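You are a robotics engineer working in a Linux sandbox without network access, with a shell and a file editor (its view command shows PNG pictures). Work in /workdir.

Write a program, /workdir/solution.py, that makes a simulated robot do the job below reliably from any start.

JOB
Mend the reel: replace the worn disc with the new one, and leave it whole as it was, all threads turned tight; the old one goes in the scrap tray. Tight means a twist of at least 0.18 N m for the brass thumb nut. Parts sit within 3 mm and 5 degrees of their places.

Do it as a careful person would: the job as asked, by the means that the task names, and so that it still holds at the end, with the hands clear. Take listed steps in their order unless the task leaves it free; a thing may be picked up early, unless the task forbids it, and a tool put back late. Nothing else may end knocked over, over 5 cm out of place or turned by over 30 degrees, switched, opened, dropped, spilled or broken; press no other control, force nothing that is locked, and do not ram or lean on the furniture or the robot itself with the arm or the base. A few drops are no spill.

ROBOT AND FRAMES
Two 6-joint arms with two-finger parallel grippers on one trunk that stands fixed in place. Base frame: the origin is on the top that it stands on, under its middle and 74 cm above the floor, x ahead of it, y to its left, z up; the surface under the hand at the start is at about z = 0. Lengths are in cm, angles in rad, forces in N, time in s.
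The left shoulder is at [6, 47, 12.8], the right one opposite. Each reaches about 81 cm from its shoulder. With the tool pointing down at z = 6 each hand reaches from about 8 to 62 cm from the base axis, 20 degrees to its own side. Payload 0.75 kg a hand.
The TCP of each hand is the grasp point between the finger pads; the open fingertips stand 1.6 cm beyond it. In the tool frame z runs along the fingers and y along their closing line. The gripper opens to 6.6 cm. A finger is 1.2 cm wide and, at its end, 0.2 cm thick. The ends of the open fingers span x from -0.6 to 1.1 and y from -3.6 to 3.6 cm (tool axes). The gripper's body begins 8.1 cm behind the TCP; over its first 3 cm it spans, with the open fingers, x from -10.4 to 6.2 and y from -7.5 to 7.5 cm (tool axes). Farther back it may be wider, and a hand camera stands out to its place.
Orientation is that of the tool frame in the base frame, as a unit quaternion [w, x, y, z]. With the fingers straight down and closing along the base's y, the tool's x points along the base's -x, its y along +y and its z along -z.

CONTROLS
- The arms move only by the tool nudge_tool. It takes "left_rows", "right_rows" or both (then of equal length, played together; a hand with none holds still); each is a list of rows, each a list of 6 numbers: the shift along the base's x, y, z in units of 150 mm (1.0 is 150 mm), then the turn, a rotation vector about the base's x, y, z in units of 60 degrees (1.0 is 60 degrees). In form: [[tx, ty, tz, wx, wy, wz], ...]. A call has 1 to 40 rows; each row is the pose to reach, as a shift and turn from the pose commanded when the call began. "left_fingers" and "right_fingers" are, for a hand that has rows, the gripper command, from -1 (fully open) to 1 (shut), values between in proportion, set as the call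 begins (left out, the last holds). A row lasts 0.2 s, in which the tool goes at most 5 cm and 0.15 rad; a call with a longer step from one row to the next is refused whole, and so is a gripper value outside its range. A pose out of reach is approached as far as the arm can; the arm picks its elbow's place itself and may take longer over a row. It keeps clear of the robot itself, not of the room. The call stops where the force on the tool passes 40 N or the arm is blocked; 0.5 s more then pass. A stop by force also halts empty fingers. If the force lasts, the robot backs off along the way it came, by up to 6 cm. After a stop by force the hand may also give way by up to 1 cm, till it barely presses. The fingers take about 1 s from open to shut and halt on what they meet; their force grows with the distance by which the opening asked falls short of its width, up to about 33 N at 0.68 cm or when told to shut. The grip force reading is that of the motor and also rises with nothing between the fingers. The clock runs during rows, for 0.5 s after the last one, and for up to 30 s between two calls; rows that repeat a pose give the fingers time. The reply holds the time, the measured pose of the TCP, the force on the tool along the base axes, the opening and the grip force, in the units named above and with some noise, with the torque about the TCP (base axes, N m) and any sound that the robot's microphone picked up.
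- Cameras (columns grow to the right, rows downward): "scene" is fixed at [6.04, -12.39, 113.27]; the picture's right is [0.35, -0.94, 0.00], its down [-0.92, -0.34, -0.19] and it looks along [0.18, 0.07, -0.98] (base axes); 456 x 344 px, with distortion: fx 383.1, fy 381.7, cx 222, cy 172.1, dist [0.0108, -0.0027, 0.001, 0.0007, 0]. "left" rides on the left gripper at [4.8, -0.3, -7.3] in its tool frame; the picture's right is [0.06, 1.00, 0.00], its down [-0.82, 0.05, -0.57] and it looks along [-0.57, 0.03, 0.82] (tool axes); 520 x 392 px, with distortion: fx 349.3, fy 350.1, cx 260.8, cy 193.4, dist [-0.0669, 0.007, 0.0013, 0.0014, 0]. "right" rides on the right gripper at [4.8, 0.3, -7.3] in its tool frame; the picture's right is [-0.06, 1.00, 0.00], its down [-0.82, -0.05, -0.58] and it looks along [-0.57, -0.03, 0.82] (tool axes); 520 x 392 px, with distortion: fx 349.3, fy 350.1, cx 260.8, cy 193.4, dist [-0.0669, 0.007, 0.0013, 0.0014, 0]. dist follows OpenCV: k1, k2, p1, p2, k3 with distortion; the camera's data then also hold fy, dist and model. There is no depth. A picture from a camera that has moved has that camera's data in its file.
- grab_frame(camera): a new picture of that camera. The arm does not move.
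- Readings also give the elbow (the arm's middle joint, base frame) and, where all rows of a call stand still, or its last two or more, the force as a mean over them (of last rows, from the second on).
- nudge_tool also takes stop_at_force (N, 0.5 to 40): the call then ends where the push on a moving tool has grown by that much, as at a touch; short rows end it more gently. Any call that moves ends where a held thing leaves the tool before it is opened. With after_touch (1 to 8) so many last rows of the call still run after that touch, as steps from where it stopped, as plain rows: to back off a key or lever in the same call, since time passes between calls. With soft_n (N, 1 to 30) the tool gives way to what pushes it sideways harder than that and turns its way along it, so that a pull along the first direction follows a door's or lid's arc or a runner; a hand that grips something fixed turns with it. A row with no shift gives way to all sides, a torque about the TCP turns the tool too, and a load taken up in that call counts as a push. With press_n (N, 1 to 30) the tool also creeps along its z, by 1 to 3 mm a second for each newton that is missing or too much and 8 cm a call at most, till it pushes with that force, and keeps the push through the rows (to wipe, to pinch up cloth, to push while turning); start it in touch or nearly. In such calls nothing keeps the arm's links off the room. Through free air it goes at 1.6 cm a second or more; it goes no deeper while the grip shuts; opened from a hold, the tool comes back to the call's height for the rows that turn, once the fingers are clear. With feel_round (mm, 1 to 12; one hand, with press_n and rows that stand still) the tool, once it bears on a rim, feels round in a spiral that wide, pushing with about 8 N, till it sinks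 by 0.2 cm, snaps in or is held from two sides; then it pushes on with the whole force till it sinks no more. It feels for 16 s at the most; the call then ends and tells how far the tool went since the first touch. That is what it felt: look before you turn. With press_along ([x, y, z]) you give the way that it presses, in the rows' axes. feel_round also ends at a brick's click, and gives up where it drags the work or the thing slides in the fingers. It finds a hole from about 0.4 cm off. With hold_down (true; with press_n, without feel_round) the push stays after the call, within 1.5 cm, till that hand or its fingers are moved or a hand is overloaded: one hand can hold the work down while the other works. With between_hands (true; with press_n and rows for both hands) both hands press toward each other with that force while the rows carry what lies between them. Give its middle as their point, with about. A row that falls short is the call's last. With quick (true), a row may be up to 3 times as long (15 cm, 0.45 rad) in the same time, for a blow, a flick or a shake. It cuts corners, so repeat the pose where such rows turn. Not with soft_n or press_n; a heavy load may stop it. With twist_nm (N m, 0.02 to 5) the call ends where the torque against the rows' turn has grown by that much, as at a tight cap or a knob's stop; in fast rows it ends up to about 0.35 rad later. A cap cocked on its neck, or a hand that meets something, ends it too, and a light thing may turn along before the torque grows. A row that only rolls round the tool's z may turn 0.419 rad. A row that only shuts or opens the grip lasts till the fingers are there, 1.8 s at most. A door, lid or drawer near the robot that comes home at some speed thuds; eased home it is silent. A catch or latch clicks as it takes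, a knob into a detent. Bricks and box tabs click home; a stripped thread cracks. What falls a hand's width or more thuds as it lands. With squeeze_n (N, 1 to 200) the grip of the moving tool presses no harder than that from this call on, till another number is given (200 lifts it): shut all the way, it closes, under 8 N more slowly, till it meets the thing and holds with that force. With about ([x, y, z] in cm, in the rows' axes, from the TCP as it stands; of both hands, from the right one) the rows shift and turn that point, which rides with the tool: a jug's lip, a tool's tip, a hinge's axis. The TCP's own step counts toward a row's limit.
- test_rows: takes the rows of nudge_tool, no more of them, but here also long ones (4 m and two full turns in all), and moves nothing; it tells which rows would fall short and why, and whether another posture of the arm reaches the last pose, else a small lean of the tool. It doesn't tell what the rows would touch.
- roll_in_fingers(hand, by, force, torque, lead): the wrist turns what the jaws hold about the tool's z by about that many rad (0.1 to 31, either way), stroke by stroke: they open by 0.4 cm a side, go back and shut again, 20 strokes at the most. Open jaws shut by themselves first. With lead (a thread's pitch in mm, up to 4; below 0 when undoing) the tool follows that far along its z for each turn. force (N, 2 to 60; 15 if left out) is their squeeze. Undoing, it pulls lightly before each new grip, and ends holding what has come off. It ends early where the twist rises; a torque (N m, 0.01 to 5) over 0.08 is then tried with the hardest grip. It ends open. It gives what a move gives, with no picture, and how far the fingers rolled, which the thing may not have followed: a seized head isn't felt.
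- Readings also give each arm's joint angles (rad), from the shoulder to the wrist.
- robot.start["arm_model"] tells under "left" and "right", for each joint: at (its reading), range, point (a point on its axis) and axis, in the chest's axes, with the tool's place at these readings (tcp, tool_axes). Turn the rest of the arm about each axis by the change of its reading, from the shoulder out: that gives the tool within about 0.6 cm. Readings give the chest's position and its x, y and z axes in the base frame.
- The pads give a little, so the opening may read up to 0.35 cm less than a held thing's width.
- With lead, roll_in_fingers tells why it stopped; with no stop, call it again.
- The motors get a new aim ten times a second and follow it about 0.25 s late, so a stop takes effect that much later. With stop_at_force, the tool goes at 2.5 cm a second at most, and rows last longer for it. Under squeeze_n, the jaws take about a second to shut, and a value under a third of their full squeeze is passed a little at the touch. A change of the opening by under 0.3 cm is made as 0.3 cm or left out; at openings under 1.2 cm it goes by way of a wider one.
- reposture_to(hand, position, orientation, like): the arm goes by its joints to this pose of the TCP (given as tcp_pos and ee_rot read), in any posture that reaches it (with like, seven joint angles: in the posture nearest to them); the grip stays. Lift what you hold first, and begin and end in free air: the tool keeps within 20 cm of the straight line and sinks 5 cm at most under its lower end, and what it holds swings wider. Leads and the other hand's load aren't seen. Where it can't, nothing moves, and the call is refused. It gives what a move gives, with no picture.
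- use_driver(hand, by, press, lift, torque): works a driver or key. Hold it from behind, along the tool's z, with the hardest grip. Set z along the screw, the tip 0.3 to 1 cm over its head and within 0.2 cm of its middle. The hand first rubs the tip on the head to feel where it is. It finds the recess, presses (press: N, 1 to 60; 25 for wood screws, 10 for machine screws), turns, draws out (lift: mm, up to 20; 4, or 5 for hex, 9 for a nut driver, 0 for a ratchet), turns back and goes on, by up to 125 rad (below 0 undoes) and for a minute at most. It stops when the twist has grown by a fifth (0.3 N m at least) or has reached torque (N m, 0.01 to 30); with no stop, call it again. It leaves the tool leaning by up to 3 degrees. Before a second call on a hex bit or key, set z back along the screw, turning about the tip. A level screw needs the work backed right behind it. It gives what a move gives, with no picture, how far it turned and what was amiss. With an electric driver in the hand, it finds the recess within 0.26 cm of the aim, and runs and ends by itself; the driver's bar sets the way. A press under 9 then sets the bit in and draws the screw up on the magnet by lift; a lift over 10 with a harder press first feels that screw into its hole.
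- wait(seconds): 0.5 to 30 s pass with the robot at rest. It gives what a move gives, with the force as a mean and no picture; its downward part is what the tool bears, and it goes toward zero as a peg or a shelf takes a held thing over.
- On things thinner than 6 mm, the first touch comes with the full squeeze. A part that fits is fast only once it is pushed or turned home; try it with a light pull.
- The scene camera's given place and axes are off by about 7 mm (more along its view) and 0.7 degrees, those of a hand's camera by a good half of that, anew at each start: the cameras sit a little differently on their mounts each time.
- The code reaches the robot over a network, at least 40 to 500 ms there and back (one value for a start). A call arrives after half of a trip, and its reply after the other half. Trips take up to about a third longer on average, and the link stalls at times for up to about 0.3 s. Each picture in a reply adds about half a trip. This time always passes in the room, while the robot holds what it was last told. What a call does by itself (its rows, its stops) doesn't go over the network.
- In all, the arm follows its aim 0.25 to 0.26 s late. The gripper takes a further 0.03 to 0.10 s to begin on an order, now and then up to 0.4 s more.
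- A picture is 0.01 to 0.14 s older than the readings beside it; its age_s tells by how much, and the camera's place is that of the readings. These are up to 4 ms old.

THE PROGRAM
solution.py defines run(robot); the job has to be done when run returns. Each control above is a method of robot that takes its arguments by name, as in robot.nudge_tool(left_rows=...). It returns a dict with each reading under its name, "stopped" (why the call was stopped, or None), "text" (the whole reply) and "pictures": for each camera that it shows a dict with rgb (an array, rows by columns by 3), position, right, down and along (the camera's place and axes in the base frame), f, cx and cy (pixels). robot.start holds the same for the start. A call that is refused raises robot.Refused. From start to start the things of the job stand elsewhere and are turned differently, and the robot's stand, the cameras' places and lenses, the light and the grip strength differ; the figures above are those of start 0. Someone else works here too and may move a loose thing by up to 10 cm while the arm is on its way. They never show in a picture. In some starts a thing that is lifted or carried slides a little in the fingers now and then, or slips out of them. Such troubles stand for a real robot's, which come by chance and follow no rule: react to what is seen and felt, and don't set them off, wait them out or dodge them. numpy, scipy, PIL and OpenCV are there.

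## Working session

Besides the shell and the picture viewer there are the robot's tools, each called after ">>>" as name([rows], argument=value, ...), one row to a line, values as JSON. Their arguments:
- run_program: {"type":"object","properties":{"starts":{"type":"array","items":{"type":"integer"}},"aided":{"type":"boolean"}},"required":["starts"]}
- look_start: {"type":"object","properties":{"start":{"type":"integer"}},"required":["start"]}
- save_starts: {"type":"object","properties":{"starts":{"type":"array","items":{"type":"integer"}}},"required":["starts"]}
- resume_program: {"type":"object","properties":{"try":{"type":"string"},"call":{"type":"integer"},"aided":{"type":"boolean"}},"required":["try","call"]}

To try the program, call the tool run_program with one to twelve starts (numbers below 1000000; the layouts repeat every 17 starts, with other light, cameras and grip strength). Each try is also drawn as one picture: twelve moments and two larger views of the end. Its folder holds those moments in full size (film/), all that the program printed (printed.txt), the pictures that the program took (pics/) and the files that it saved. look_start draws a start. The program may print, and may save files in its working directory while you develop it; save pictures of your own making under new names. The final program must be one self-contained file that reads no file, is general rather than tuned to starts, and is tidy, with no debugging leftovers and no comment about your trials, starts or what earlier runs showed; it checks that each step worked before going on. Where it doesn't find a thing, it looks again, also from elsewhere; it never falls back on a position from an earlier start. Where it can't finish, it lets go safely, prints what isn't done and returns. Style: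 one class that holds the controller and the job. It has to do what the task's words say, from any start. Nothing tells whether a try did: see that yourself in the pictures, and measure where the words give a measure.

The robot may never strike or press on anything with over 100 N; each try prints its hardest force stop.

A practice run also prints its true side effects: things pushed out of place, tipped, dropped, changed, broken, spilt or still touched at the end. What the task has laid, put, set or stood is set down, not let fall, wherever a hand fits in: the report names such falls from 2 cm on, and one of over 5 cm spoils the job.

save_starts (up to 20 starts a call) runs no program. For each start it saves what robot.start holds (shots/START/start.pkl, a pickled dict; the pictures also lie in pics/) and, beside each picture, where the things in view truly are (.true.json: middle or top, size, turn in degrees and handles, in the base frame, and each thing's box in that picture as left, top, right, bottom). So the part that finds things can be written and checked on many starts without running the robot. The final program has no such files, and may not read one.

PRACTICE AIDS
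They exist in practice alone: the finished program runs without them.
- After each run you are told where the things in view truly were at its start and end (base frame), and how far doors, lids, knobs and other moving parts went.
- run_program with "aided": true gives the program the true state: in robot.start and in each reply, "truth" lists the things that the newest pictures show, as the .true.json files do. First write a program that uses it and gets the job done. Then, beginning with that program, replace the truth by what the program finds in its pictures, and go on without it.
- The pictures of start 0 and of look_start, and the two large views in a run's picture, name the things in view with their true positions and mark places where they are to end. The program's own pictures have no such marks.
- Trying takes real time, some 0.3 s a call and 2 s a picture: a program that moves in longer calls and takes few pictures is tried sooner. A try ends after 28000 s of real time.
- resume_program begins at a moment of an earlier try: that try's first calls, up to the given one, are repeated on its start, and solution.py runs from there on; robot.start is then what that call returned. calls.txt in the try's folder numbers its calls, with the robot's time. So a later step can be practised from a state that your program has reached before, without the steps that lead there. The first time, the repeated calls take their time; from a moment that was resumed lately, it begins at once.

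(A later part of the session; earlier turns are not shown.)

```bash
cd /workdir && ls dev runs && wc -l dev/core.py dev/core_v3.py solution.py && diff -q solution.py dev/core_v3.py; sed -n 1,420p dev/core.py
```

```text
dev:
base.py
calls.py
core.py
core_old.py
core_v1.py
core_v2.py
core_v3.py
ctx.sh
e1.py
e10.py
e2.py
e3.py
e4.py
e5.py
e6.py
e7.py
e8.py
e9.py
ed.py
err.py
err2.py
fingfit.py
full.py
geo.py
hooks.py
l.sh
mont.py
off.py
reelfit.py
sol_019.py
sysid.py
t.py
t2.py
tt.py
vis.py

runs:
002_start0
003_start0
003_start1
003_start2
003_start9
004_start0
005_start0
006_start0
007_start0
008_start0
009_start0
010_start0
010_start104
011_start0
011_start1
011_start10
011_start11
011_start12
011_start13
011_start16
011_start3
011_start4
011_start6
011_start7
011_start9
012_start0
012_start7
013_start0
013_start7
014_start0
014_start1
014_start2
014_start3
014_start4
014_start5
015_start2
015_start3
016_start10
016_start11
016_start12
016_start13
016_start14
016_start15
016_start2
016_start3
016_start6
016_start7
016_start8
016_start9
017_start10
017_start11
017_start12
017_start13
017_start14
017_start15
017_start2
017_start3
017_start6
017_start7
017_start8
017_start9
018_start11
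018_start13
018_start17
018_start18
018_start19
018_start20
018_start21
018_start22
018_start24
018_start26
018_start31
018_start33
019_start201
019_start202
019_start203
019_start204
019_start205
019_start206
019_start207
019_start208
019_start209
019_start210
019_start211
019_start212
020_start210
021_start210
022_start210
   995 dev/core.py
   931 dev/core_v3.py
   931 solution.py
  2857 total
"""Mends the reel: nut off, spool off, worn disc to the scrap tray, new disc on, spool on, nut tight.

Lengths are in cm. The arms' readings are some millimetres and degrees off, so every part is measured
with the hand camera, by fitting its outline to the picture's edges, just before it is touched.
"""
from types import SimpleNamespace as Data

import cv2
import numpy as np
from numpy.linalg import inv, norm
from scipy.optimize import least_squares
from scipy.spatial.transform import Rotation

UP = np.array([0., 0., 1.])
DOWN = np.diag([-1., 1., -1.])
OTHER = {'left': 'right', 'right': 'left'}
JOINTS = [0, 1, 3, 4, 5, 6]
PLAY = np.array([.003, .005, .004, .001, .001, .003])    # how far friction lets each joint trail, rad
TIP = 1.6           # the fingertips beyond the TCP
STUD = 8.85         # the spindle's top
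CRUISE = 11.        # the height at which things pass over the reel
PITCH = .125        # of the nut's thread
TIGHT = .24         # the twist that counts as tight, N m: what the job asks and a margin
STROKE = 5.2        # how far the wrist turns the nut in one grip, rad
SURVEY = [('right', -30), ('left', 11), ('left', 29), ('right', -9)]
TABLE = np.stack(np.meshgrid(np.arange(-10., 56), np.arange(-55., 56), 0., indexing='ij'), -1)[:, :, 0]

# Shapes are lists of ('round', x, y, radius, z0, z1, edges) and ('box', x0, x1, y0, y1, z0, z1, edges).
# The edges that show well: t far top, n near top, b near bottom, s sides; h marks a hole, which hides nothing.
PLATE = [('round', 0, 0, 5.6, 2.51, 3.27, 'tb')]
BASE = PLATE + [('box', -6.72, 8.26, -7.01, 7.01, 0, 2.29, 'tnbs'), ('box', 5.2, 7.3, -3.7, 3.7, 2.2, 4, ''),
                ('box', -1.2, 1.2, 7, 9.25, 0, .2, 'tb'), ('box', -1.2, 1.2, -9.25, -7, 0, .2, 'tb'),
                ('round', 0, 8.29, .39, .2, .68, 'tb'), ('round', 0, -8.29, .39, .2, .68, 'tb'),
                ('round', 0, 0, .4, 3.8, STUD, 's')]
SPOOL = [('round', 0, 0, 5.2, 0, .5, ''), ('round', 0, 0, 4.8, .5, 2.5, ''), ('round', 0, 0, 5.2, 2.55, 2.78, 'tb'),
         ('round', 0, 0, 1.36, 3, 4.3, 'bs')]
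KNOBS = [('round', 0, y, r, z0, z1, edges) for y in (-3.89, 3.89)
         for r, z0, z1, edges in ((.77, 4.2, 4.75, 'ts'), (.8, 3, 4.2, ''))]
BORE = [('round', 0, 0, 1.36, 4.3, 4.4, 'tnh'), ('round', 0, 0, .5, 4.3, 4.4, 'tnh')]
NUT_FACE = [('round', 0, 0, 1.41, 1.7, 1.8, 'th'), ('round', 0, 0, 1.36, 1.7, 1.8, 'nh'), ('round', 0, 0, .445, 1, 1.79, 'tnh')]
NUT = NUT_FACE[1:] + [('round', 0, 0, 1.47, .72, 1.7, 'tbs'), ('round', 0, 0, .85, 0, .72, 'tnbs'),
                      ('round', 0, 0, .445, .01, .8, 'tnh')]
DISC = [('round', 0, 0, 2.4, 0, .9, 'tnbs'), ('round', 0, 0, .5, 0, .9, 'tnh')]
TRAY = [('box', -4.5, 4.5, -5.5, 5.5, 0, 2.8, 'tnb')]


def frame(rotation=None, position=(0, 0, 0)):
    pose = np.eye(4)
    pose[:3, 3] = position
    if rotation is not None:
        pose[:3, :3] = rotation
    return pose


def turn(vector):
    return Rotation.from_rotvec(vector).as_matrix()


def twist(x):
    return frame(turn(x[3:]), x[:3])


def gap(goal, pose):
    """The shift and the turn that lead from pose to goal."""
    return np.r_[goal[:3, 3] - pose[:3, 3], Rotation.from_matrix(goal[:3, :3] @ pose[:3, :3].T).as_rotvec()]


def apply(pose, points):
    return np.asarray(points) @ pose[:3, :3].T + pose[:3, 3]


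def upright(position, yaw=0.):
    return frame(turn(UP * yaw), position)


def shifted(pose, shift):
    return frame(None, shift) @ pose


def yaw_of(pose):
    return np.arctan2(-pose[0, 1], pose[1, 1])


def righting(axis):
    """The smallest turn that sets axis upright."""
    normal = np.cross(axis, UP)
    return turn(normal * np.arctan2(norm(normal), axis[2]) / max(norm(normal), 1e-12))


def raised(shape, height):
    return [solid[:-3] + (solid[-3] + height, solid[-2] + height, solid[-1]) for solid in shape]


def fallen_nut(tilt, height):
    """The nut tipped toward x, with its head's middle at that height, and the turns at which to look for it."""
    rotation = turn([0, tilt, 0])
    shape = Data(solids=NUT, lie=frame(rotation, height * UP - 1.26 * rotation[:, 2]))
    return tilt, shape, np.radians(np.arange(0, 360 if tilt < np.pi else 1, 20))


def ring(radius, z):
    angles = np.arange(24) * np.pi / 12
    return np.c_[radius * np.cos(angles), radius * np.sin(angles), z + 0 * angles]


def half_turn(angle):
    """The smallest angle that differs from the given one by half turns."""
    return (angle + np.pi / 2) % np.pi - np.pi / 2


class ReelMender:
    def __init__(self, robot):
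        self.robot = robot
        self.now = dict(robot.start)
        self.arms = {hand: Data(model=robot.start['arm_model'][hand], lean=np.eye(3), doubt=.06, mount=None,
                                part=None, held=None, parked=False) for hand in OTHER}
        for hand, arm in self.arms.items():
            arm.aim = turn(UP * yaw_of(self.pose(hand))) @ DOWN
            arm.shoulder = np.add(self.now['chest position'], arm.model['point'][1])

        # core: the round solids, which look alike at any turn; rests: the heights at which it may be found;
        # grip: the TCP from its foot; seat: its foot on the reel; mouth: where its hole begins.
        def thing(name, shape, core, radius, top, rests, turns=0, falls=(), **more):
            return Data(name=name, shape=shape, core=core, radius=radius, top=top, rests=rests, falls=falls,
                        turns=np.radians(np.arange(0, turns + 1, 5)), pose=None, tilt=0, lost=False, misses=0, **more)
        disc = dict(width=4.8, gape=6.6, squeeze=20, grip=(.3, 0, 1.8), seat=3.8, mouth=0)
        self.worn = thing('worn disc', DISC, DISC, 2.4, .9, (0, 3), **disc)
        self.new = thing('new disc', DISC, DISC, 2.4, .9, (0, 2.2), **disc)
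        self.spool = thing('spool', SPOOL + KNOBS + BORE, SPOOL + BORE, 5.2, 5, (0, 3.6), 175,
                           width=2.75, gape=3.7, squeeze=200, grip=(.3, 0, 5), seat=3.6, mouth=1.1)
        self.nut = thing('nut', NUT, NUT, 1.5, 1.8, (0, 3, 7),
                         falls=[fallen_nut(.855, 1.47), fallen_nut(np.pi / 2, 1.47), fallen_nut(np.pi, .54)],
                         width=3, gape=4.2, squeeze=200, grip=(0, 0, 2), seat=8, mouth=0)
        self.tray = thing('scrap tray', TRAY, None, 7, 2.8, (0,), 175)
        self.reel = thing('reel', BASE, PLATE + raised(SPOOL, 3.6) + raised(NUT, 8), 10.5, 9.8, (0,), 355)
        self.parts = [self.worn, self.new, self.spool, self.nut]
        self.taken = []
        self.tight = False
        self.wood = {}
        self.free = self.spool_yaw = self.block = None

    # ---- moving ----

    def call(self, control, **arguments):
        reply = getattr(self.robot, control)(**arguments)
        self.now.update(reply)
        return reply

    def lean(self, hand):
        """The turn from the read pose to the true one; it goes round with the first joint."""
        heading = turn(UP * self.now[hand + '_joint angles'][0])
        return heading @ self.arms[hand].lean @ heading.T

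    def pose(self, hand):
        w, x, y, z = self.now[hand + '_ee_rot']
        return frame(self.lean(hand) @ Rotation.from_quat([x, y, z, w]).as_matrix(), self.now[hand + '_tcp_pos'])

    def lead(self, hand, move):
        """The way that a command has to go beyond move, as friction makes each turning joint trail."""
        model, chain, columns = self.arms[hand].model, frame(None, self.now['chest position']), []
        for j in JOINTS:
            axis, point = np.array(model['axis'][j]), np.array(model['point'][j])
            way = chain[:3, :3] @ axis
            columns.append(np.r_[np.cross(way, self.now[hand + '_tcp_pos'] - apply(chain, point)), way])
            rotation = turn(axis * (self.now[hand + '_joint angles'][j] - model['at'][j]))
            chain = chain @ frame(rotation, point - rotation @ point)
        jacobian = np.array(columns).T
        return jacobian @ (PLAY * np.clip(np.linalg.lstsq(jacobian, move, rcond=1e-3)[0] / .002, -1, 1))

    def nudge(self, hand, move, lead=None, stride=3., swing=.13, rest=0, **options):
        """Shifts and turns the commanded pose by move; it goes further by lead first and takes that back."""
        count = int(max(1, np.ceil(norm(move[:3]) / stride), np.ceil(norm(move[3:]) / swing)))
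        path = [move * k / count for k in range(1, count + 1)]
        if lead is not None:
            path = [row + lead for row in path + [move] * 3] + [move]
        rows = np.array(path + [move] * rest) / np.repeat([15, np.radians(60)], 3)
        reply = self.call('nudge_tool', **{hand + '_rows': rows.tolist()}, **options)
        arm = self.arms[hand]
        arm.aim = self.lean(hand).T @ self.pose(hand)[:3, :3] if reply['stopped'] else turn(move[3:]) @ arm.aim
        part = arm.part
        if part:
            part.pose = self.pose(hand) @ arm.held
            if 'left the tool' in (reply['stopped'] or '') or self.now[hand + '_width'] < part.width - 1:
                part.lost, arm.part = True, None
                raise RuntimeError(f'the {part.name} slipped out of the fingers')
        return reply

    def miss(self, hand, goal):
        move = gap(goal, self.pose(hand))
        return np.r_[move[:3], self.lean(hand).T @ move[3:]]

    def go(self, hand, goal, within=.4, tries=4):
        """A straight move that is corrected until the readings agree with goal."""
        for _ in range(tries):
            move = self.miss(hand, goal)
            if max(norm(move[:3]), norm(move[3:]) * 6) < within:
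                return
            stopped = self.nudge(hand, move, self.lead(hand, move), 2 if self.arms[hand].part else 3)['stopped']
            if stopped:
                raise RuntimeError(f'the {hand} hand was stopped: {stopped}')
        if norm(self.miss(hand, goal)[:3]) > within + 1.5:
            raise RuntimeError(f'the {hand} hand did not get to {goal[:3, 3].round()}')

    def reaches(self, hand, position, spare=0.):
        return norm(position + 20 * UP - self.arms[hand].shoulder, axis=-1) < 60 - spare

    def rise(self, hand, height):
        """Goes straight up, and toward the shoulder as far as the reach asks for it."""
        goal = self.pose(hand)
        if goal[2, 3] < height - .5:
            goal[2, 3] = height
            while not self.reaches(hand, goal[:3, 3]):
                goal[:2, 3] += (self.arms[hand].shoulder - goal[:3, 3])[:2] * .01
            self.go(hand, goal, 1)

    def travel(self, hand, goal, within=.4):
        """Takes the tool to goal over all that stands on the table and round the mast."""
        arm = self.arms[hand]
        if not self.arms[OTHER[hand]].parked and (hand == 'left' or goal[1, 3] > -20):
            self.stand_by(OTHER[hand])
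        arm.parked = False
        here, there = self.pose(hand)[:3, 3], goal[:3, 3]
        way = (there - here)[:2]
        if norm(way) > 7:
            height = CRUISE + (arm.part.grip[2] if arm.part else TIP)
            self.rise(hand, height)
            over = shifted(goal, UP * max(0, height - there[2]))
            share = -here[:2] @ way / (way @ way)
            nearest = here[:2] + share * way
            if .1 < share < .9 and norm(nearest) < 14:
                self.go(hand, frame(goal[:3, :3], [*nearest * 16 / norm(nearest), over[2, 3]]), 2)
            self.go(hand, over, 1)
        self.go(hand, goal, within)

    def stand_by(self, hand):
        self.rise(hand, 15)
        self.go(hand, self.tool_at([20, np.sign(self.arms[hand].shoulder[1]) * 33, 32]), 2)
        self.arms[hand].parked = True

    def slide(self, hand, goal, pace=.25, slack=0., force=6.):
        """Goes straight up or down to goal in short steps; returns the way that is left if it is held up."""
        sense, left, loads = np.sign(self.miss(hand, goal)[2]), [], []
        way, steps = np.r_[sense * UP, 0, 0, 0], 4 if sense < 0 else 8
        while True:
            move = self.miss(hand, goal)
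            left.append(move[2] * sense)
            loads.append(-sense * self.now[hand + '_wrist_force'][2])
            if left[-1] < .1:
                return 0.
            recent = left[1:][-steps:]
            behind = pace * (len(recent) - 1) - np.ptp(recent or 0)
            if len(left) > 2 and (behind > (steps - 1.8) * pace or loads[-1] > np.median(loads[1:-1]) + force):
                self.nudge(hand, self.lead(hand, -way) - max(behind, .1) * way)
                return left[-1]
            move[:2] *= .7 * max(0, 1 - slack / (norm(move[:2]) + 1e-9))
            move[2], move[3:] = sense * pace, (.15 if slack else .4) * move[3:]
            if self.nudge(hand, move + 1.5 * self.lead(hand, way) * (len(left) == 1))['stopped']:
                return left[-1]

    def roll(self, hand, angle, swing=.3, **options):
        """Turns the last joint alone; a positive angle is clockwise from above."""
        return self.nudge(hand, np.r_[0, 0, 0, self.arms[hand].aim[:, 2] * angle], swing=swing, **options)

    def fingers(self, hand, width, **options):
        self.nudge(hand, np.zeros(6), rest=4, **{hand + '_fingers': float(np.clip(1 - width / 3.3, -1, 1))}, **options)
        return self.now[hand + '_width']

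    @staticmethod
    def tool_at(position, yaw=0.):
        return frame(turn(UP * yaw) @ DOWN, position)

    # ---- seeing ----

    def look(self, hand):
        return self.view_of(self.call('grab_frame', camera=hand)['pictures'][hand], hand)

    def view_of(self, picture, hand):
        rgb = np.asarray(picture['rgb'], np.float32)
        view = Data(lens=picture, rgb=rgb, tone=cv2.GaussianBlur(np.log(rgb + 25), (0, 0), .8), hand=hand,
                    tool=self.pose(hand), width=self.now[hand + '_width'])
        mount = self.arms[hand].mount
        if mount is None:
            axes = Rotation.from_matrix(np.array([picture[k] for k in ('right', 'down', 'along')]).T).as_matrix()
            mount = inv(view.tool) @ frame(axes, picture['position'])
        view.mount, view.camera = mount, view.tool @ mount
        view.covered = self.finger_mask(view)
        smooth = cv2.GaussianBlur(view.tone, (0, 0), 1.2)
        dx, dy = (cv2.Sobel(smooth, cv2.CV_32F, *order) / 4 for order in ((1, 0), (0, 1)))
        xx, xy, yy = (3 * (a * b).sum(-1) - 8 * a.mean(-1) * b.mean(-1) for a, b in ((dx, dx), (dx, dy), (dy, dy)))
        view.grain = np.float32(np.dstack([xx - yy, 2 * xy]) * (~view.covered / (xx + yy + .03 ** 2))[..., None])
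        return view

    @staticmethod
    def project(view, points):
        """Pixels of points that are given in the camera's axes."""
        lens, depth = view.lens, np.maximum(points[..., 2], .1)
        x, y = np.clip(points[..., 0] / depth, -1.5, 1.5), np.clip(points[..., 1] / depth, -1.5, 1.5)
        k1, k2, p1, p2, k3 = lens['dist']
        r2 = x * x + y * y
        radial = 1 + r2 * (k1 + r2 * (k2 + r2 * k3))
        return np.stack([lens['f'] * (x * radial + 2 * p1 * x * y + p2 * (r2 + 2 * x * x)) + lens['cx'],
                         lens['fy'] * (y * radial + p1 * (r2 + 2 * y * y) + 2 * p2 * x * y) + lens['cy']], -1)

    @staticmethod
    def finger_corners(width, side):
        y = width / 2
        return np.array([(1.39, y + 1.51, -1.4), (.8, y + .16, TIP), (.8, y, TIP), (-.2, y, TIP),
                         (-2.38, y + .61, -4.4)]) * [1, side, 1]

    def finger_mask(self, view):
        mask = np.zeros(view.rgb.shape[:2], np.uint8)
        for side in (-1, 1):
            p = self.project(view, apply(inv(view.mount), self.finger_corners(view.width, side)))
            outer, inner = p[1] + (p[0] - p[1]) * (1.7 if view.width < 3.8 else 6), p[3] + (p[4] - p[3]) * 2
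            polygon = np.vstack([outer + [side * 600, -40], outer, p[1:4], inner, inner + [side * 900, 0]])
            cv2.fillPoly(mask, [polygon.round().astype(np.int32)], 1)
        return cv2.dilate(mask, np.ones((9, 9), np.uint8)) > 0

    def normals(self, view, pose, points, tangents):
        pixels = self.project(view, apply(pose, points))
        along = self.project(view, apply(pose, points + .01 * tangents)) - pixels
        return pixels, along[:, ::-1] * [-1, 1] / (norm(along, axis=1)[:, None] + 1e-12)

    @staticmethod
    def edges(view, pixels, normals, reach):
        """Offsets and strengths of the colour edges within reach of each pixel, along its normal."""
        offsets = np.arange(-reach - 1, reach + 1.01, .5)
        lines = pixels[:, None] + offsets[:, None] * normals[:, None]
        profile = sum(cv2.remap(view.tone, (lines + aside * normals[:, None, ::-1] * [-1, 1]).astype(np.float32), None,
                                cv2.INTER_CUBIC, borderMode=cv2.BORDER_REPLICATE) for aside in (-1.2, 0, 1.2)) / 3
        change = profile[:, 2:] - profile[:, :-2]
        slope = np.sqrt(change.mean(-1) ** 2 + 9 * change.var(-1))
        a, b, c = slope[:, :-2], slope[:, 1:-1], slope[:, 2:]
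        peak = (b > a) & (b >= c) & (b > .012)
        return offsets[2:-2] + .25 * (a - c) / np.minimum(a - 2 * b + c, -1e-9) * peak, b * peak

    def calibrate(self, hand):
        """Finds how the camera sits on the gripper from the fingers' edges at two openings."""
        views = []
        for width in (3, 6.6):
            self.fingers(hand, width)
            views.append(self.look(hand))
        x = np.zeros(6)
        for reach in (35, 20, 10, 5, 3, 2):
            found = []
            for view in views:
                lines = [(corners[a], corners[b], np.linspace(*span)[:, None])
                         for corners in (self.finger_corners(view.width, side) for side in (-1, 1))
                         for a, b, span in ((1, 0, (.12, 1, 14)), (2, 3, (.2, .8, 6)), (3, 4, (.05, .9, 24)))]
                points = np.vstack([a + (b - a) * s for a, b, s in lines])
                tangents = np.vstack([(b - a) + 0 * s for a, b, s in lines])
                pixels, normals = self.normals(view, inv(twist(x) @ views[0].mount), points, tangents)
                offsets, strength = self.edges(view, pixels, normals, reach)
                hits = pixels + normals * np.take_along_axis(offsets, strength.argmax(1)[:, None], 1)
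                found.append((points, hits, normals * (strength.max(1) > .06)[:, None]))
            points, hits, normals = map(np.vstack, zip(*found))

            def misses(x):
                pixels = self.project(view, apply(inv(twist(x) @ views[0].mount), points))
                return np.r_[((pixels - hits) * normals).sum(1), x / [.6, .6, .6, .01, .01, .01]]
            result = least_squares(misses, x, loss='cauchy', f_scale=reach / 4)
            x = result.x
        share = np.mean((abs(result.fun[:-6]) < .7) & normals.any(1))
        if share > .6:
            self.arms[hand].mount = twist(x) @ views[0].mount
        return share > .6

    @staticmethod
    def solid_edges(solid, eye, spacing):
        """Pieces (points, tangents) of the edges that one solid shows to the eye."""
        wanted = solid[-1]
        if solid[0] == 'round':
            x, y, radius, z0, z1 = solid[1:6]
            end_on = not z0 < eye[2] < z1
            if eye[2] < z0:
                z0, z1 = z1, z0
            facing = np.arctan2(eye[1] - y, eye[0] - x)
            half = np.arccos(min(1, radius / max(np.hypot(eye[0] - x, eye[1] - y), 1e-6)))
            count = int(np.clip(2 * np.pi * radius / spacing, 20, 90))
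            angles = (np.arange(count) + .5) * 2 * np.pi / count - np.pi
            near = abs(angles) < half
            for edge, part, z in (('t', ~near & end_on, z1), ('n', near, z1), ('b', near, z0)):
                if edge in wanted:
                    cos, sin = np.cos(angles[part] + facing), np.sin(angles[part] + facing)
                    yield np.c_[x + radius * cos, y + radius * sin, z + 0 * cos], np.c_[-sin, cos, 0 * cos]
            if 's' in wanted and half > .6:
                heights = np.linspace(z0, z1, max(2, int(1.5 * abs(z1 - z0) / spacing)) + 2)[1:-1, None] * UP
                for angle in (facing - half, facing + half):
                    yield heights + [x + radius * np.cos(angle), y + radius * np.sin(angle), 0], UP + 0 * heights
            return
        ends = np.reshape(solid[1:7], (3, 2))
        seen = np.c_[eye < ends[:, 0], eye > ends[:, 1]]
        for axis, (a, b) in enumerate(((1, 2), (0, 2), (0, 1))):
            for i, j in ((0, 0), (0, 1), (1, 0), (1, 1)):
                edge = 's' if axis == 2 else 'b' if j == 0 else 'n' if seen[a, i] else 't'
                if edge in wanted and (seen[a, i] != seen[b, j] or (edge == 'n' and seen[b, j])):
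                    along = np.linspace(*ends[axis], max(2, int(np.ptp(ends[axis]) / spacing)) + 2)[1:-1]
                    points = np.zeros((len(along), 3))
                    points[:, axis], points[:, a], points[:, b] = along, ends[a, i], ends[b, j]
                    yield points, np.eye(3)[axis] + 0 * points

    @staticmethod
    def hides(solid, eye, points, margin=.08):
        rays = np.where(abs(eye - points) < 1e-6, 1e-6, eye - points)
        if solid[0] == 'round':
            x, y, radius, z0, z1 = solid[1:6]
            enter, leave = np.sort((np.array([[z0 + .05], [z1 - .05]]) - points[:, 2]) / rays[:, 2], 0).clip(0, 1)
            off, flat = points[:, :2] - [x, y], rays[:, :2]
            nearest = np.clip(-(off * flat).sum(1) / (flat ** 2).sum(1), enter, leave)
            return (leave > enter) & (norm(off + nearest[:, None] * flat, axis=1) < radius + margin)
        ends = np.reshape(solid[1:7], (3, 2)) + np.outer([margin, margin, -.05], [-1, 1])
        crossings = np.sort((ends - points[..., None]) / rays[..., None], -1).clip(0, 1)
        return crossings[..., 0].max(1) < crossings[..., 1].min(1)

    def outline(self, shape, eye, spacing=.4):
        if isinstance(shape, Data):
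            points, tangents = self.outline(shape.solids, apply(inv(shape.lie), eye), spacing)
            return apply(shape.lie, points), tangents @ shape.lie[:3, :3].T
        pieces = [(points, tangents, np.full(len(points), k)) for k, solid in enumerate(shape)
                  for points, tangents in self.solid_edges(solid, eye, spacing)]
```

```bash
cd /workdir && sed -n 420,720p dev/core.py
```

```text
                  for points, tangents in self.solid_edges(solid, eye, spacing)]
        points, tangents, owner = map(np.concatenate, zip(*pieces))
        seen = np.ones(len(points), bool)
        for k, solid in enumerate(shape):
            if 'h' not in solid[-1]:
                seen &= (owner == k) | ~self.hides(solid, eye, points)
        return points[seen], tangents[seen]

    @staticmethod
    def in_sight(view, pixels):
        rows, columns = view.covered.shape
        u, v = pixels[..., 0].round().astype(int), pixels[..., 1].round().astype(int)
        return (u > 2) & (u < columns - 3) & (v > 2) & (v < rows - 3) & \
            ~view.covered[v.clip(0, rows - 1), u.clip(0, columns - 1)]

    def search(self, view, shape, pose, span, pitch=.2, turns=(0,)):
        """Slides the shape about pose, in its own x and y, to where the picture's edges follow it best."""
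        steps = np.arange(-round(span / pitch), round(span / pitch) + 1) * pitch
        grid = np.stack(np.meshgrid(steps, steps, [0.]), -1).reshape(-1, 3)
        best = Data(pose=pose, score=-np.inf)
        for angle in turns:
            turned = pose @ upright((0, 0, 0), angle)
            seen_from = inv(view.camera) @ turned
            points, tangents = self.outline(shape, inv(seen_from)[:3, 3], .7)
            nx, ny = self.normals(view, seen_from, points, tangents)[1].T
            pixels = self.project(view, apply(seen_from, grid[:, None] + points)).astype(np.float32)
            found = cv2.remap(view.grain, pixels, None, cv2.INTER_LINEAR)
            score = (found * np.c_[nx * nx - ny * ny, 2 * nx * ny]).sum(-1).mean(1)
            if score.max() > best.score:
                best = Data(pose=turned @ frame(None, grid[score.argmax()]), score=score.max())
        return best

    def fit(self, view, shape, pose, doubt):
        """Refines pose on the picture's edges; doubt is how far its six values may be off."""
        start, x, stiffness = inv(view.camera) @ pose, np.zeros(6), 1 / np.square(doubt)
        for reach in (8, 6, 4, 2.5, 2):
            points, tangents = self.outline(shape, inv(start @ twist(x))[:3, 3], .3)
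            pixels, normals = self.normals(view, start @ twist(x), points, tangents)
            seen = self.in_sight(view, pixels)
            if seen.sum() < 15:
                return Data(pose=pose, match=0., seen=0.)
            points, pixels, normals = points[seen], pixels[seen], normals[seen]
            offsets, strength = self.edges(view, pixels, normals, reach)
            choice = (np.minimum(strength, .15) ** .7 * np.exp(-1.4 * (offsets / reach) ** 2)).argmax(1)[:, None]
            hits = pixels + normals * np.take_along_axis(offsets, choice, 1)
            trust = np.minimum(np.take_along_axis(strength, choice, 1)[:, 0] / .05, 1)

            def misses(x):
                return ((self.project(view, apply(start @ twist(x), points)) - hits) * normals).sum(1)
            for _ in range(4):
                miss = misses(x)
                slopes = np.array([misses(x + dx) - miss for dx in np.eye(6) * 1e-4]) * 1e4
                weighted = slopes * trust / (1 + (4 * miss / reach) ** 2) * (2 / reach) ** 2
                x = x - np.linalg.solve(weighted @ slopes.T + np.diag(stiffness), weighted @ miss + stiffness * x)
        return Data(pose=pose @ twist(x), match=np.mean((abs(miss) < 1.4) * trust ** 2), seen=seen.mean())

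    def level(self, view, pose):
        """Takes the lean of a thing that stands upright as the hand's own; returns the thing's pose without it."""
        arm, rotation = self.arms[view.hand], righting(pose[:3, 2])
        heading = turn(UP * self.now[view.hand + '_joint angles'][0])
        arm.lean, arm.doubt = heading.T @ rotation @ heading @ arm.lean, .012
        about_tool = frame(rotation, view.tool[:3, 3] - rotation @ view.tool[:3, 3])
        view.tool, view.camera = about_tool @ view.tool, about_tool @ view.camera
        return about_tool @ pose

    def tones(self, view, points, blur=1.):
        """The picture's colours at points of the room, and which of these points are in sight."""
        pixels = self.project(view, apply(inv(view.camera), points)).astype(np.float32)
        tones = cv2.remap(cv2.GaussianBlur(view.tone, (0, 0), blur), np.array(pixels, ndmin=3), None, cv2.INTER_LINEAR)
        return tones.reshape(points.shape), self.in_sight(view, pixels)

    @staticmethod
    def is_red(tones):
        return tones @ [1, -2, 1] > .25

    # ---- finding ----

    def survey(self, hand, y, x=17):
        """A picture from high above, looking straight down."""
        self.travel(hand, frame(turn([0, .55, 0]) @ DOWN, [x, y, 32]), 1)
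        self.arms[hand].parked = abs(y) > 25
        if self.arms[hand].mount is None:
            self.calibrate(hand)
        return self.look(hand)

    def map_table(self, views):
        """Notes the table's colour, and marks the places that show bare table in every picture."""
        seen, other = np.zeros((2,) + TABLE.shape[:2], bool)
        for view in views:
            tones, shown = self.tones(view, TABLE, 3)
            self.wood[view.hand] = np.median(tones[shown], 0)
            tint = tones - self.wood[view.hand]
            seen |= shown
            other |= shown & ((abs(tint @ [1, 0, -1]) > .2) | (abs(tint @ [1, -2, 1]) > .14) | (abs(tint.mean(-1) + .1) > .6))
        self.free = seen & ~other

    def spot(self, view, thing):
        """Searches a whole picture for a thing; returns how well it matches, and its pose."""
        if thing is self.tray:
            tones, shown = self.tones(view, TABLE + 1.5 * UP)
            count, labels, stats, _ = cv2.connectedComponentsWithStats(np.uint8(shown & self.is_red(tones)))
            blobs = [(stats[k, 4] / 100, upright(TABLE[labels == k].mean(0))) for k in range(1, count) if 25 < stats[k, 4] < 150]
            return max(blobs, key=lambda blob: blob[0], default=(0, None))
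        tiles = [upright((x, y, z)) for x in range(0, 60, 12) for y in range(-60, 61, 12) for z in thing.rests]
        tiles = [tile for tile in tiles
                 if (abs(self.project(view, (inv(view.camera) @ tile)[:3, 3]) - [260, 196]) < [330, 270]).all()]
        for _, shape, turns in [(0, thing.core, (0,)), *thing.falls[::-1]]:
            hits = [self.search(view, shape, tile, 6, .25, turns) for tile in tiles]
            for hit in sorted(hits, key=lambda hit: -hit.score)[:8]:
                found = self.fit(view, shape, hit.pose, [1, 1, 1, .03, .03, .15 if len(turns) > 1 else .01])
                if hit.score > .3 and found.match > .75 and found.seen > .6 and self.looks_like(view, thing, found.pose):
                    return hit.score, upright(found.pose[:3, 3])
        return 0, None

    def looks_like(self, view, thing, pose):
        """Tells the parts from the leaflet's drawings, the nut from the spool's hub, and the dark disc from the pale one."""
        if thing is self.reel or thing is self.tray:
            return True
        around, shown = self.tones(view, apply(pose, ring(thing.radius + .7, 0)))
        if np.sum(shown & ((around - self.wood[view.hand]) @ [1, 0, -1] < -.2)) > .6 * shown.sum():
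            return False
        if thing is self.nut:
            offset = (pose - self.spool.pose)[:3, 3]
            return norm(offset[:2]) > 2.4 or offset[2] > 4
        face, shown = self.tones(view, apply(pose, ring(1.5, .9)))
        dark = np.median(face[shown, 0]) < np.median(view.tone[~view.covered, 0]) - .2
        return thing is self.spool or dark == (thing is self.worn)

    def find(self, thing, views=()):
        """Finds a thing in the given pictures, else in new ones from more and more places."""
        score, pose = max((self.spot(view, thing) for view in views), key=lambda hit: hit[0], default=(0, None))
        last = 0 if thing.pose is None else thing.pose[1, 3]
        places = sorted(SURVEY, key=lambda place: abs(place[1] - last))
        for hand, y, x in [(hand, y + shift, x) for shift, x in ((0, 17), (-6, 24), (5, 12)) for hand, y in places]:
            if score:
                break
            score, pose = self.spot(self.survey(hand, y, x), thing)
        if not score:
            raise LookupError(f'the {thing.name} is nowhere to be seen')
        thing.pose = pose

    def measure(self, view, thing, span):
        """Corrects a thing's pose, and the hand's lean, by a close picture; tells whether the thing was there."""
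        riders = self.stack() if thing is self.reel else []
        whole = thing.shape + [solid for part in riders for solid in raised(part.core, part.seat)]
        lean = self.arms[view.hand].doubt * (2 if thing is self.reel else .3 if thing is self.tray else 1)
        pose, doubt = thing.pose, [1, 1, 1, lean, lean]
        if thing.core and len(thing.turns) > 1:
            pose, span = self.fit(view, thing.core, self.search(view, thing.core, pose, span).pose, doubt + [.001]).pose, .2
        fits = []
        halves = np.array_split(thing.turns, min(2, len(thing.turns)))
        for tilt, shape, turns in [(0, whole, half) for half in halves] + list(thing.falls):
            yaw = .15 if len(turns) > 1 or thing is self.reel else .001
            fits.append((self.fit(view, shape, self.search(view, shape, pose, span, .2, turns).pose, doubt + [yaw]), tilt))
        found, tilt = max(fits, key=lambda fit: fit[0].match * self.looks_like(view, thing, fit[0].pose))
        if found.match < (.68 if thing is self.reel else .6) or found.seen < .3 or not self.looks_like(view, thing, found.pose):
            return False
        pose = found.pose if thing is self.tray or tilt else self.level(view, found.pose)
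        for part in riders:
            part.pose = shifted(part.pose, (pose - thing.pose)[:3, 3])
        thing.pose, thing.tilt, thing.lost = upright(pose[:3, 3], yaw_of(pose)), tilt, False
        return True

    def sight(self, hand, thing):
        """Measures a thing from two heights."""
        self.fingers(hand, 6.6)
        back = np.clip(thing.radius - 3.5, 0, 1.5)
        for offset, span in (((-3 - back, 0, 10), 4.4), ((-back, 0, 6 if thing is self.tray else 4), 1.4)):
            self.travel(hand, self.tool_at(thing.pose[:3, 3] + offset + thing.top * UP))
            view = self.look(hand)
            if not self.measure(view, thing, span):
                self.find(thing, [view])
                raise RuntimeError(f'the {thing.name} was not where it had been')
        return view

    def in_hand(self, hand):
        """Measures how the held part sits in the fingers; returns the picture with that part covered."""
        arm, view = self.arms[hand], self.look(hand)
        part, is_spool = arm.part, arm.part is self.spool
        shape = NUT_FACE if part is self.nut else part.shape
        whole = Data(**{**vars(view), 'covered': view.covered & is_spool})
        hits = [self.search(view, shape, view.tool @ shifted(arm.held, UP * slid), .8, .1, np.arange(-2, 3) * .1 * is_spool)
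                for slid in (0, .3, .6, -.3)]
        found = max((self.fit(whole, shape, hit.pose, [.5, .5, .5, .1, .1, .1 if is_spool else .001]) for hit in hits),
                    key=lambda found: found.match)
        if found.match < .5:
            raise RuntimeError(f'the {part.name} does not sit well in the fingers')
        part.pose, arm.held = found.pose, inv(view.tool) @ found.pose
        rims = np.vstack([ring(part.radius + .15, z) for z in (0, min(part.top, 3))])
        hull = cv2.convexHull(self.project(view, apply(inv(view.mount) @ arm.held, rims)).astype(np.int32))
        view.covered = cv2.fillConvexPoly(np.uint8(view.covered), hull, 1) > 0
        view.grain[view.covered] = 0
        return view

    def room(self, part):
        """How far each place on the table is from all but the part; for a fallen nut, how far a leaning hand is."""
        room = cv2.distanceTransform(np.uint8(self.free), cv2.DIST_L2, 5) - 1.5
        things = [(thing.pose[:3, 3], thing.radius) for thing in (self.reel, self.tray, *self.parts) if thing is not part]
        for position, radius in things + [(self.block, 6), (np.zeros(3), 11)] + self.taken:
            room = np.minimum(room, norm((TABLE - position)[..., :2], axis=-1) - radius)
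        return np.min([np.roll(room, shift, 0) for shift in ((-12, -6, 0, 5, 10) if part.tilt else (0,))], 0)

    def free_place(self, part, hands):
        """A place on the bare table, within reach of the hands and near the reel, with room for part and fingers."""
        room, spare = self.room(part), 8 if part.tilt else 0
        score = np.minimum(room - max(part.radius, 3.5), 4) - .06 * norm(TABLE - self.reel.pose[:3, 3], axis=-1)
        for hand in hands:
            too_near = norm(TABLE - self.arms[hand].shoulder, axis=-1) < 25 + spare
            score[too_near | ~self.reaches(hand, TABLE + 15 * UP, 1 + spare)] = -np.inf
        best = np.unravel_index(score.argmax(), score.shape)
        if not room[best] > part.radius:
            raise LookupError(f'there is no room to put the {part.name} down')
        return TABLE[best]

    # ---- handling ----

    def grip(self, hand, part, squeeze=None):
        if abs(self.fingers(hand, 0, squeeze_n=squeeze or part.squeeze) - part.width + .1) > .4:
            part.lost = True
            raise RuntimeError(f'the fingers missed the {part.name}')
        self.arms[hand].part, self.arms[hand].held = part, inv(self.pose(hand)) @ part.pose

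    def release(self, hand, lift=0.):
        """Opens the fingers a little, and draws them straight up by lift."""
        arm, start = self.arms[hand], self.pose(hand)
        part, arm.part = arm.part, None
        part.pose = upright(part.pose[:3, 3], yaw_of(part.pose))
        self.fingers(hand, part.width + 1.1)
        if lift:
            self.slide(hand, shifted(start, lift * UP), .6, force=20)

    def holding_at(self, hand, position, yaw=0.):
        """The tool's pose, turned by yaw, that holds its part at position, upright or as nearly so as the table lets it."""
        part, held, tool = self.arms[hand].part, self.arms[hand].held, self.tool_at((0, 0, 0), yaw)
        axis = (tool @ held)[:3, :3] @ [np.sin(part.tilt), 0, np.cos(part.tilt)]
        if part.tilt:
            tool = frame(turn([0, np.clip(-np.arctan2(axis[0], axis[2]), -.8, .6), 0])) @ tool
        elif part is not self.nut:
            tool = frame(righting(axis)) @ tool
        return shifted(tool, position - (tool @ held)[:3, 3])

    def grasp_of(self, hand, part):
        """The tool's pose for taking a part; it leans back for a nut that lies on its face, where there is room."""
        position = part.pose[:3, 3]
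        cell = norm(TABLE - position, axis=-1).argmin()
        if part.tilt == np.pi and self.room(part).flat[cell] > 3 and self.reaches(hand, position + 15 * UP, 6):
            grasp = frame(turn([0, .6, 0]) @ DOWN, (.8, 0, 1.85))
            self.go(hand, shifted(grasp, position + 4 * UP))
            if not self.measure(self.look(hand), part, 1.4):
                raise RuntimeError('the nut is not to be seen')
            return shifted(grasp, part.pose[:3, 3])
        yaw = half_turn(yaw_of(part.pose) if part is self.spool or 0 < part.tilt < np.pi else part.misses)
        return self.tool_at(position + turn(UP * yaw) @ part.grip, yaw)

    def pick(self, hand, part):
        """Takes a part from where it lies and lifts it clear."""
        tilt = part.tilt
        self.sight(hand, part)
        if part.tilt != tilt:
            raise RuntimeError(f'the {part.name} has turned over')
        if part is self.new and 1.5 < part.pose[2, 3] < 2.7:
            self.block = part.pose[:3, 3]
        goal = self.grasp_of(hand, part)
        lift = STUD + .7 - part.seat if self.on_reel(part) else 2.
        self.fingers(hand, part.gape)
        self.go(hand, shifted(goal, (3 if tilt else 2) * UP), .15)
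        if self.slide(hand, shifted(goal, .3 * UP), .4, force=9) > .3:
            part.misses += 1
            raise RuntimeError(f'the fingers do not get down round the {part.name}')
        self.go(hand, goal, .12)
        self.grip(hand, part)
        if self.slide(hand, shifted(self.pose(hand), lift * UP), .5, .1, 20) > .3:
            raise RuntimeError(f'the {part.name} does not come up')

    def set_down(self, hand, position, yaw=0.):
        """Lowers the held part until something bears it; tells whether that is at about the height of position."""
        self.go(hand, self.holding_at(hand, position + 1.8 * UP, yaw))
        return .1 < self.slide(hand, self.holding_at(hand, position - 1.3 * UP, yaw), slack=.2) < 2.4

    def park(self, hand, hands=None):
        """Puts the held part on the table where the hands can get it."""
        part = self.arms[hand].part
        for _ in range(3):
            place = self.free_place(part, hands or [hand])
            self.travel(hand, self.holding_at(hand, place + 6 * UP))
            if not part.tilt:
                self.in_hand(hand)
            if self.set_down(hand, place):
                return self.release(hand, 2)
            self.taken.append((place, 8))
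        raise RuntimeError(f'the {part.name} found no rest on the table')

    def fetch(self, hand, part):
        """Gets a part into the hand; the other hand passes it over the table where this one cannot reach it."""
        if not self.reaches(hand, part.pose[:3, 3] * [1, 1, 0] + 12 * UP):
            self.pick(OTHER[hand], part)
            self.park(OTHER[hand], OTHER)
        self.pick(hand, part)

    # ---- the nut ----
```

```bash
cd /workdir && sed -n 720,995p dev/core.py
```

```text
    def wind(self, angle=None):
        """Turns the right wrist to that reading, or else back to where the camera looks ahead."""
        joints = self.now['right_joint angles']
        self.roll('right', (joints[0] if angle is None else angle) - joints[6])

    def take_hold(self, height, squeeze=None):
        """Grips the nut on its stud, where its foot is at that height."""
        self.nut.pose = shifted(self.reel.pose, height * UP)
        self.go('right', self.tool_at(self.nut.pose[:3, 3] + UP * self.nut.grip[2], yaw_of(self.pose('right'))), .14)
        self.grip('right', self.nut, squeeze)

    def comes_off(self):
        """Pulls lightly at the held nut; lifts it clear if it follows, and lets it back if the thread holds it."""
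        start, force = self.pose('right')[2, 3], self.now['right_wrist_force'][2]
        up, pulled = np.r_[UP, 0, 0, 0], np.zeros(6)
        for pull in (.3 * up + 1.5 * self.lead('right', up), .4 * up, .5 * up, .5 * up):
            self.nudge('right', pull, rest=2)
            pulled += pull
            if self.pose('right')[2, 3] > start + .7:
                self.rise('right', start + 2.3)
                self.wind()
                self.arms['right'].held = inv(self.tool_at(self.nut.grip))
                return True
            if self.now['right_wrist_force'][2] < force - 10:
                break
        self.nudge('right', -pulled)
        return False

    def unscrew(self):
        self.sight('right', self.reel)
        self.fingers('right', self.nut.gape)
        height = np.clip(self.height(self.nut), self.nut.seat, STUD)
        self.tight = False
        for _ in range(14):
            self.wind(STROKE / 2)
            self.take_hold(height)
            self.roll('right', -STROKE)
            height = min(STUD, height + PITCH * STROKE / 2 / np.pi)
            if height > STUD - .25 and self.comes_off():
                return
            self.release('right')
        raise RuntimeError('the nut does not come off')

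    def twist_of_step(self):
        return self.roll('right', .04, rest=6)['right_wrist_torque'][2]

    def tighten(self, height):
        """Turns the nut on by small steps in the hardest grip; returns the twist reached beyond the wrist's friction."""
        self.wind(-1)
        friction = np.mean([self.twist_of_step() for _ in range(5)][1:])
        self.take_hold(height)
        twists, reached = [0.], 0.
        while reached < TIGHT + .04 and len(twists) < 15:
            twists.append(self.twist_of_step() - friction)
            reached = max(reached, np.mean(twists[-2:]))
        return reached

    def screw(self):
        """Runs the nut down in a light grip until it bears, and tightens it."""
        self.fingers('right', self.nut.gape)
        height = np.clip(self.height(self.nut), self.nut.seat, STUD - .1)
        for stroke in range(12):
            self.wind(-STROKE / 2)
            self.take_hold(height, 12)
            if stroke == 0:
                self.nudge('right', np.r_[-.3 * UP, 0, 0, 0], rest=1)
            bears = self.roll('right', STROKE, .2, twist_nm=.1)['stopped']
            if stroke == 0 and self.comes_off():
                raise RuntimeError('the nut has not caught the thread')
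            height = max(self.nut.seat, height - PITCH * STROKE / 2 / np.pi)
            self.release('right')
            if bears or stroke > 7:
                if self.tighten(height) > TIGHT:
                    self.tight = True
                    return self.check('right', self.nut)
                self.release('right')
        self.nut.lost = True
        raise RuntimeError('the nut does not draw tight')

    # ---- the job ----

    def height(self, part):
        return part.pose[2, 3] - self.reel.pose[2, 3]

    def on_reel(self, part):
        return part.pose is not None and norm((part.pose - self.reel.pose)[:2, 3]) < min(.8 * part.radius, 2) and \
            self.height(part) + part.mouth < STUD + .5

    def stack(self):
        """The parts on the spindle, from the bottom up."""
        return [part for part in self.parts if self.on_reel(part)]

    def seated(self, part):
        if part is self.spool and abs(half_turn(yaw_of(part.pose) - yaw_of(self.reel.pose) - self.spool_yaw)) > .06:
            return False
        return (part is self.nut and not self.tight) or abs(self.height(part) - part.seat) < .4

    def scrapped(self):
        return (abs(apply(inv(self.tray.pose), self.worn.pose[:3, 3])) < [3, 4, 1.5]).all()

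    def look_round(self):
        """Finds the things and the free table, and notes how the parts sit on the reel."""
        for hand in OTHER:
            self.rise(hand, 33)
        views = [self.survey(hand, y) for hand, y in SURVEY]
        self.map_table(views)
        for thing in (self.reel, self.new, self.tray):
            self.find(thing, views)
        self.block = self.new.pose[:3, 3]
        self.stock_reel()
        view = self.sight('right', self.reel)
        self.reel.turns = (0,)
        self.stock_reel()
        pose = self.search(view, SPOOL + KNOBS, self.spool.pose, 0, turns=self.spool.turns).pose
        self.spool.pose = upright(pose[:3, 3], yaw_of(self.fit(view, SPOOL + KNOBS, pose, [.1, .1, .1, .01, .01, .1]).pose))
        self.spool_yaw = yaw_of(self.spool.pose) - yaw_of(self.reel.pose)

    def stock_reel(self):
        for part in (self.worn, self.spool, self.nut):
            part.pose = shifted(self.reel.pose, part.seat * UP)

    def thread(self, part):
        """Leads the held part's hole onto the spindle and down it."""
        def at(height):
            yaw = yaw_of(self.reel.pose) + self.spool_yaw - yaw_of(frame(DOWN) @ self.arms['right'].held)
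            return self.holding_at('right', self.reel.pose[:3, 3] + height * UP, half_turn(yaw) * (part is self.spool))
        rim = STUD - part.mouth
        self.travel('right', at(STUD + 1.6))
        view = self.in_hand('right')
        if part is not self.spool and not self.measure(view, self.reel, 1):
            raise RuntimeError('the spindle is not to be seen')
        self.go('right', at(rim + 1.6), .08, 6)
        if part is self.nut:
            for _ in range(3):
                if .5 < self.slide('right', at(rim - 1)) < 1.5:
                    self.in_hand('right')
                    if part.pose[2, 2] > np.cos(.09) and norm((part.pose - self.reel.pose)[:2, 3]) < .3:
                        return
                self.slide('right', at(rim + 1), .4, force=15)
            raise RuntimeError('the nut does not settle on the stud')
        if self.slide('right', at(rim - .8)):
            self.nudge('right', np.zeros(6), rest=2, press_n=5, feel_round=4)
        aside = self.miss('right', at(0))[:3] * [-1, -1, 0]
        self.slide('right', shifted(at(part.seat + .8), aside), .4, .1, 10)
        if not .5 < self.slide('right', shifted(at(part.seat - 1), aside), slack=.15) < 1.5:
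            raise RuntimeError(f'the {part.name} does not go down the spindle')

    def check(self, hand, part):
        """Lets go of the part and measures from above how it lies."""
        self.release(hand, 3 if self.on_reel(part) else 2.8)
        part.lost = True
        self.rise(hand, 13 if self.on_reel(part) else 8)
        self.fingers(hand, 6.6)
        if self.on_reel(part):
            self.go(hand, self.tool_at(self.reel.pose[:3, 3] + 13.5 * UP))
        view = self.look(hand)
        if self.on_reel(part):
            self.measure(view, self.reel, 1)
        if part is self.nut:
            self.measure(view, self.spool, .4)
        if not self.measure(view, part, 1.4):
            raise RuntimeError(f'the {part.name} is not where it was put')

    def put_on(self, part):
        self.fetch('right', part)
        self.thread(part)
        self.check('right', part)

    def take_off(self, part):
        if part is self.worn:
            return self.scrap()
        if part is self.nut:
            self.unscrew()
        else:
            self.pick('right', part)
        self.park('right')

    def hand_for(self, thing):
        return 'right' if self.reaches('right', thing.pose[:3, 3] * [1, 1, 0] + 13 * UP) else 'left'

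    def scrap(self):
        hand = self.hand_for(self.tray)
        self.sight(hand, self.tray)
        self.fetch(hand, self.worn)
        place, yaw = apply(self.tray.pose, (0, 0, .4)), np.clip(half_turn(yaw_of(self.tray.pose)), -.6, .6)
        self.travel(hand, self.holding_at(hand, place + 4.5 * UP, yaw))
        view = self.in_hand(hand)
        tones, shown = self.tones(view, apply(self.tray.pose, np.vstack([ring(3.6, .4), ring(2.8, .4)])))
        if self.is_red(tones[shown]).mean() < .8 or not self.set_down(hand, place, yaw):
            raise RuntimeError('the scrap tray is not under the hand')
        self.check(hand, self.worn)

    def clear_away(self, part):
        """Moves a dropped part to the bare table; a fallen nut is turned toward upright on the way."""
        hand = self.hand_for(part)
        self.pick(hand, part)
        self.park(hand)
        self.sight(hand, part)

    def free_hands(self):
        """Lets go of what a setback has left in the fingers, where it is safe."""
        for hand, arm in self.arms.items():
            if arm.part and self.on_reel(arm.part) and \
                    (not self.comes_off() if arm.part is self.nut else self.seated(arm.part)):
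                self.release(hand)
            elif arm.part:
                self.slide(hand, shifted(self.pose(hand), UP * max(1, STUD + .7 - self.height(arm.part))), .5, .1, 20)
                self.park(hand)
            if self.now[hand + '_width'] < 6:
                self.fingers(hand, min(6.6, self.now[hand + '_width'] + 1))
                self.rise(hand, 13)
                self.fingers(hand, 6.6)
        if abs(yaw_of(self.pose('right'))) > 1.6:
            self.wind()

    def step(self):
        """Does the next thing that the state of the parts asks for; tells whether the job is done."""
        if self.spool_yaw is None:
            self.look_round()
        wanted, stack = self.parts[1:], self.stack()
        lost = [part for part in self.parts if part.lost]
        astray = [part for part in (self.nut, self.spool) if part.tilt or (self.height(part) > 1.4 and not self.on_reel(part))]
        if lost:
            self.find(lost[0])
            self.sight(self.hand_for(lost[0]), lost[0])
        elif astray:
            self.clear_away(astray[0])
        elif not all(part is due and self.seated(part) for part, due in zip(stack, wanted)):
            self.take_off(stack[-1])
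        elif not self.scrapped():
            self.scrap()
        elif len(stack) < len(wanted):
            self.put_on(wanted[len(stack)])
        elif not self.tight:
            self.screw()
        else:
            return True
        return False

    def undone(self):
        if self.spool_yaw is None:
            return ['the whole job']
        jobs = [(self.scrapped(), 'the worn disc is not in the scrap tray'), (self.tight, 'the nut is not tight')]
        jobs += [(self.on_reel(part) and self.seated(part), f'the {part.name} is not in its place') for part in self.parts[1:]]
        return [words for done, words in jobs if not done]

    def run(self):
        setbacks, clear = [], True
        for _ in range(45):
            try:
                if not clear:
                    self.free_hands()
                    clear = True
                if self.step():
                    break
            except (RuntimeError, self.robot.Refused) as error:
                print('Setback:', error)
                clear = False
                setbacks.append(str(error))
                if setbacks.count(str(error)) > 5:
                    break
            except LookupError as error:
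                print('Giving up:', error)
                break
        for leave in [self.free_hands] + [lambda hand=hand: self.stand_by(hand) for hand in OTHER]:
            try:
                leave()
            except (RuntimeError, LookupError, self.robot.Refused) as error:
                print('Setback:', error)
        undone = self.undone()
        print('Not done: ' + '; '.join(undone) if undone else 'The reel is mended.')


def run(robot):
    ReelMender(robot).run()
```

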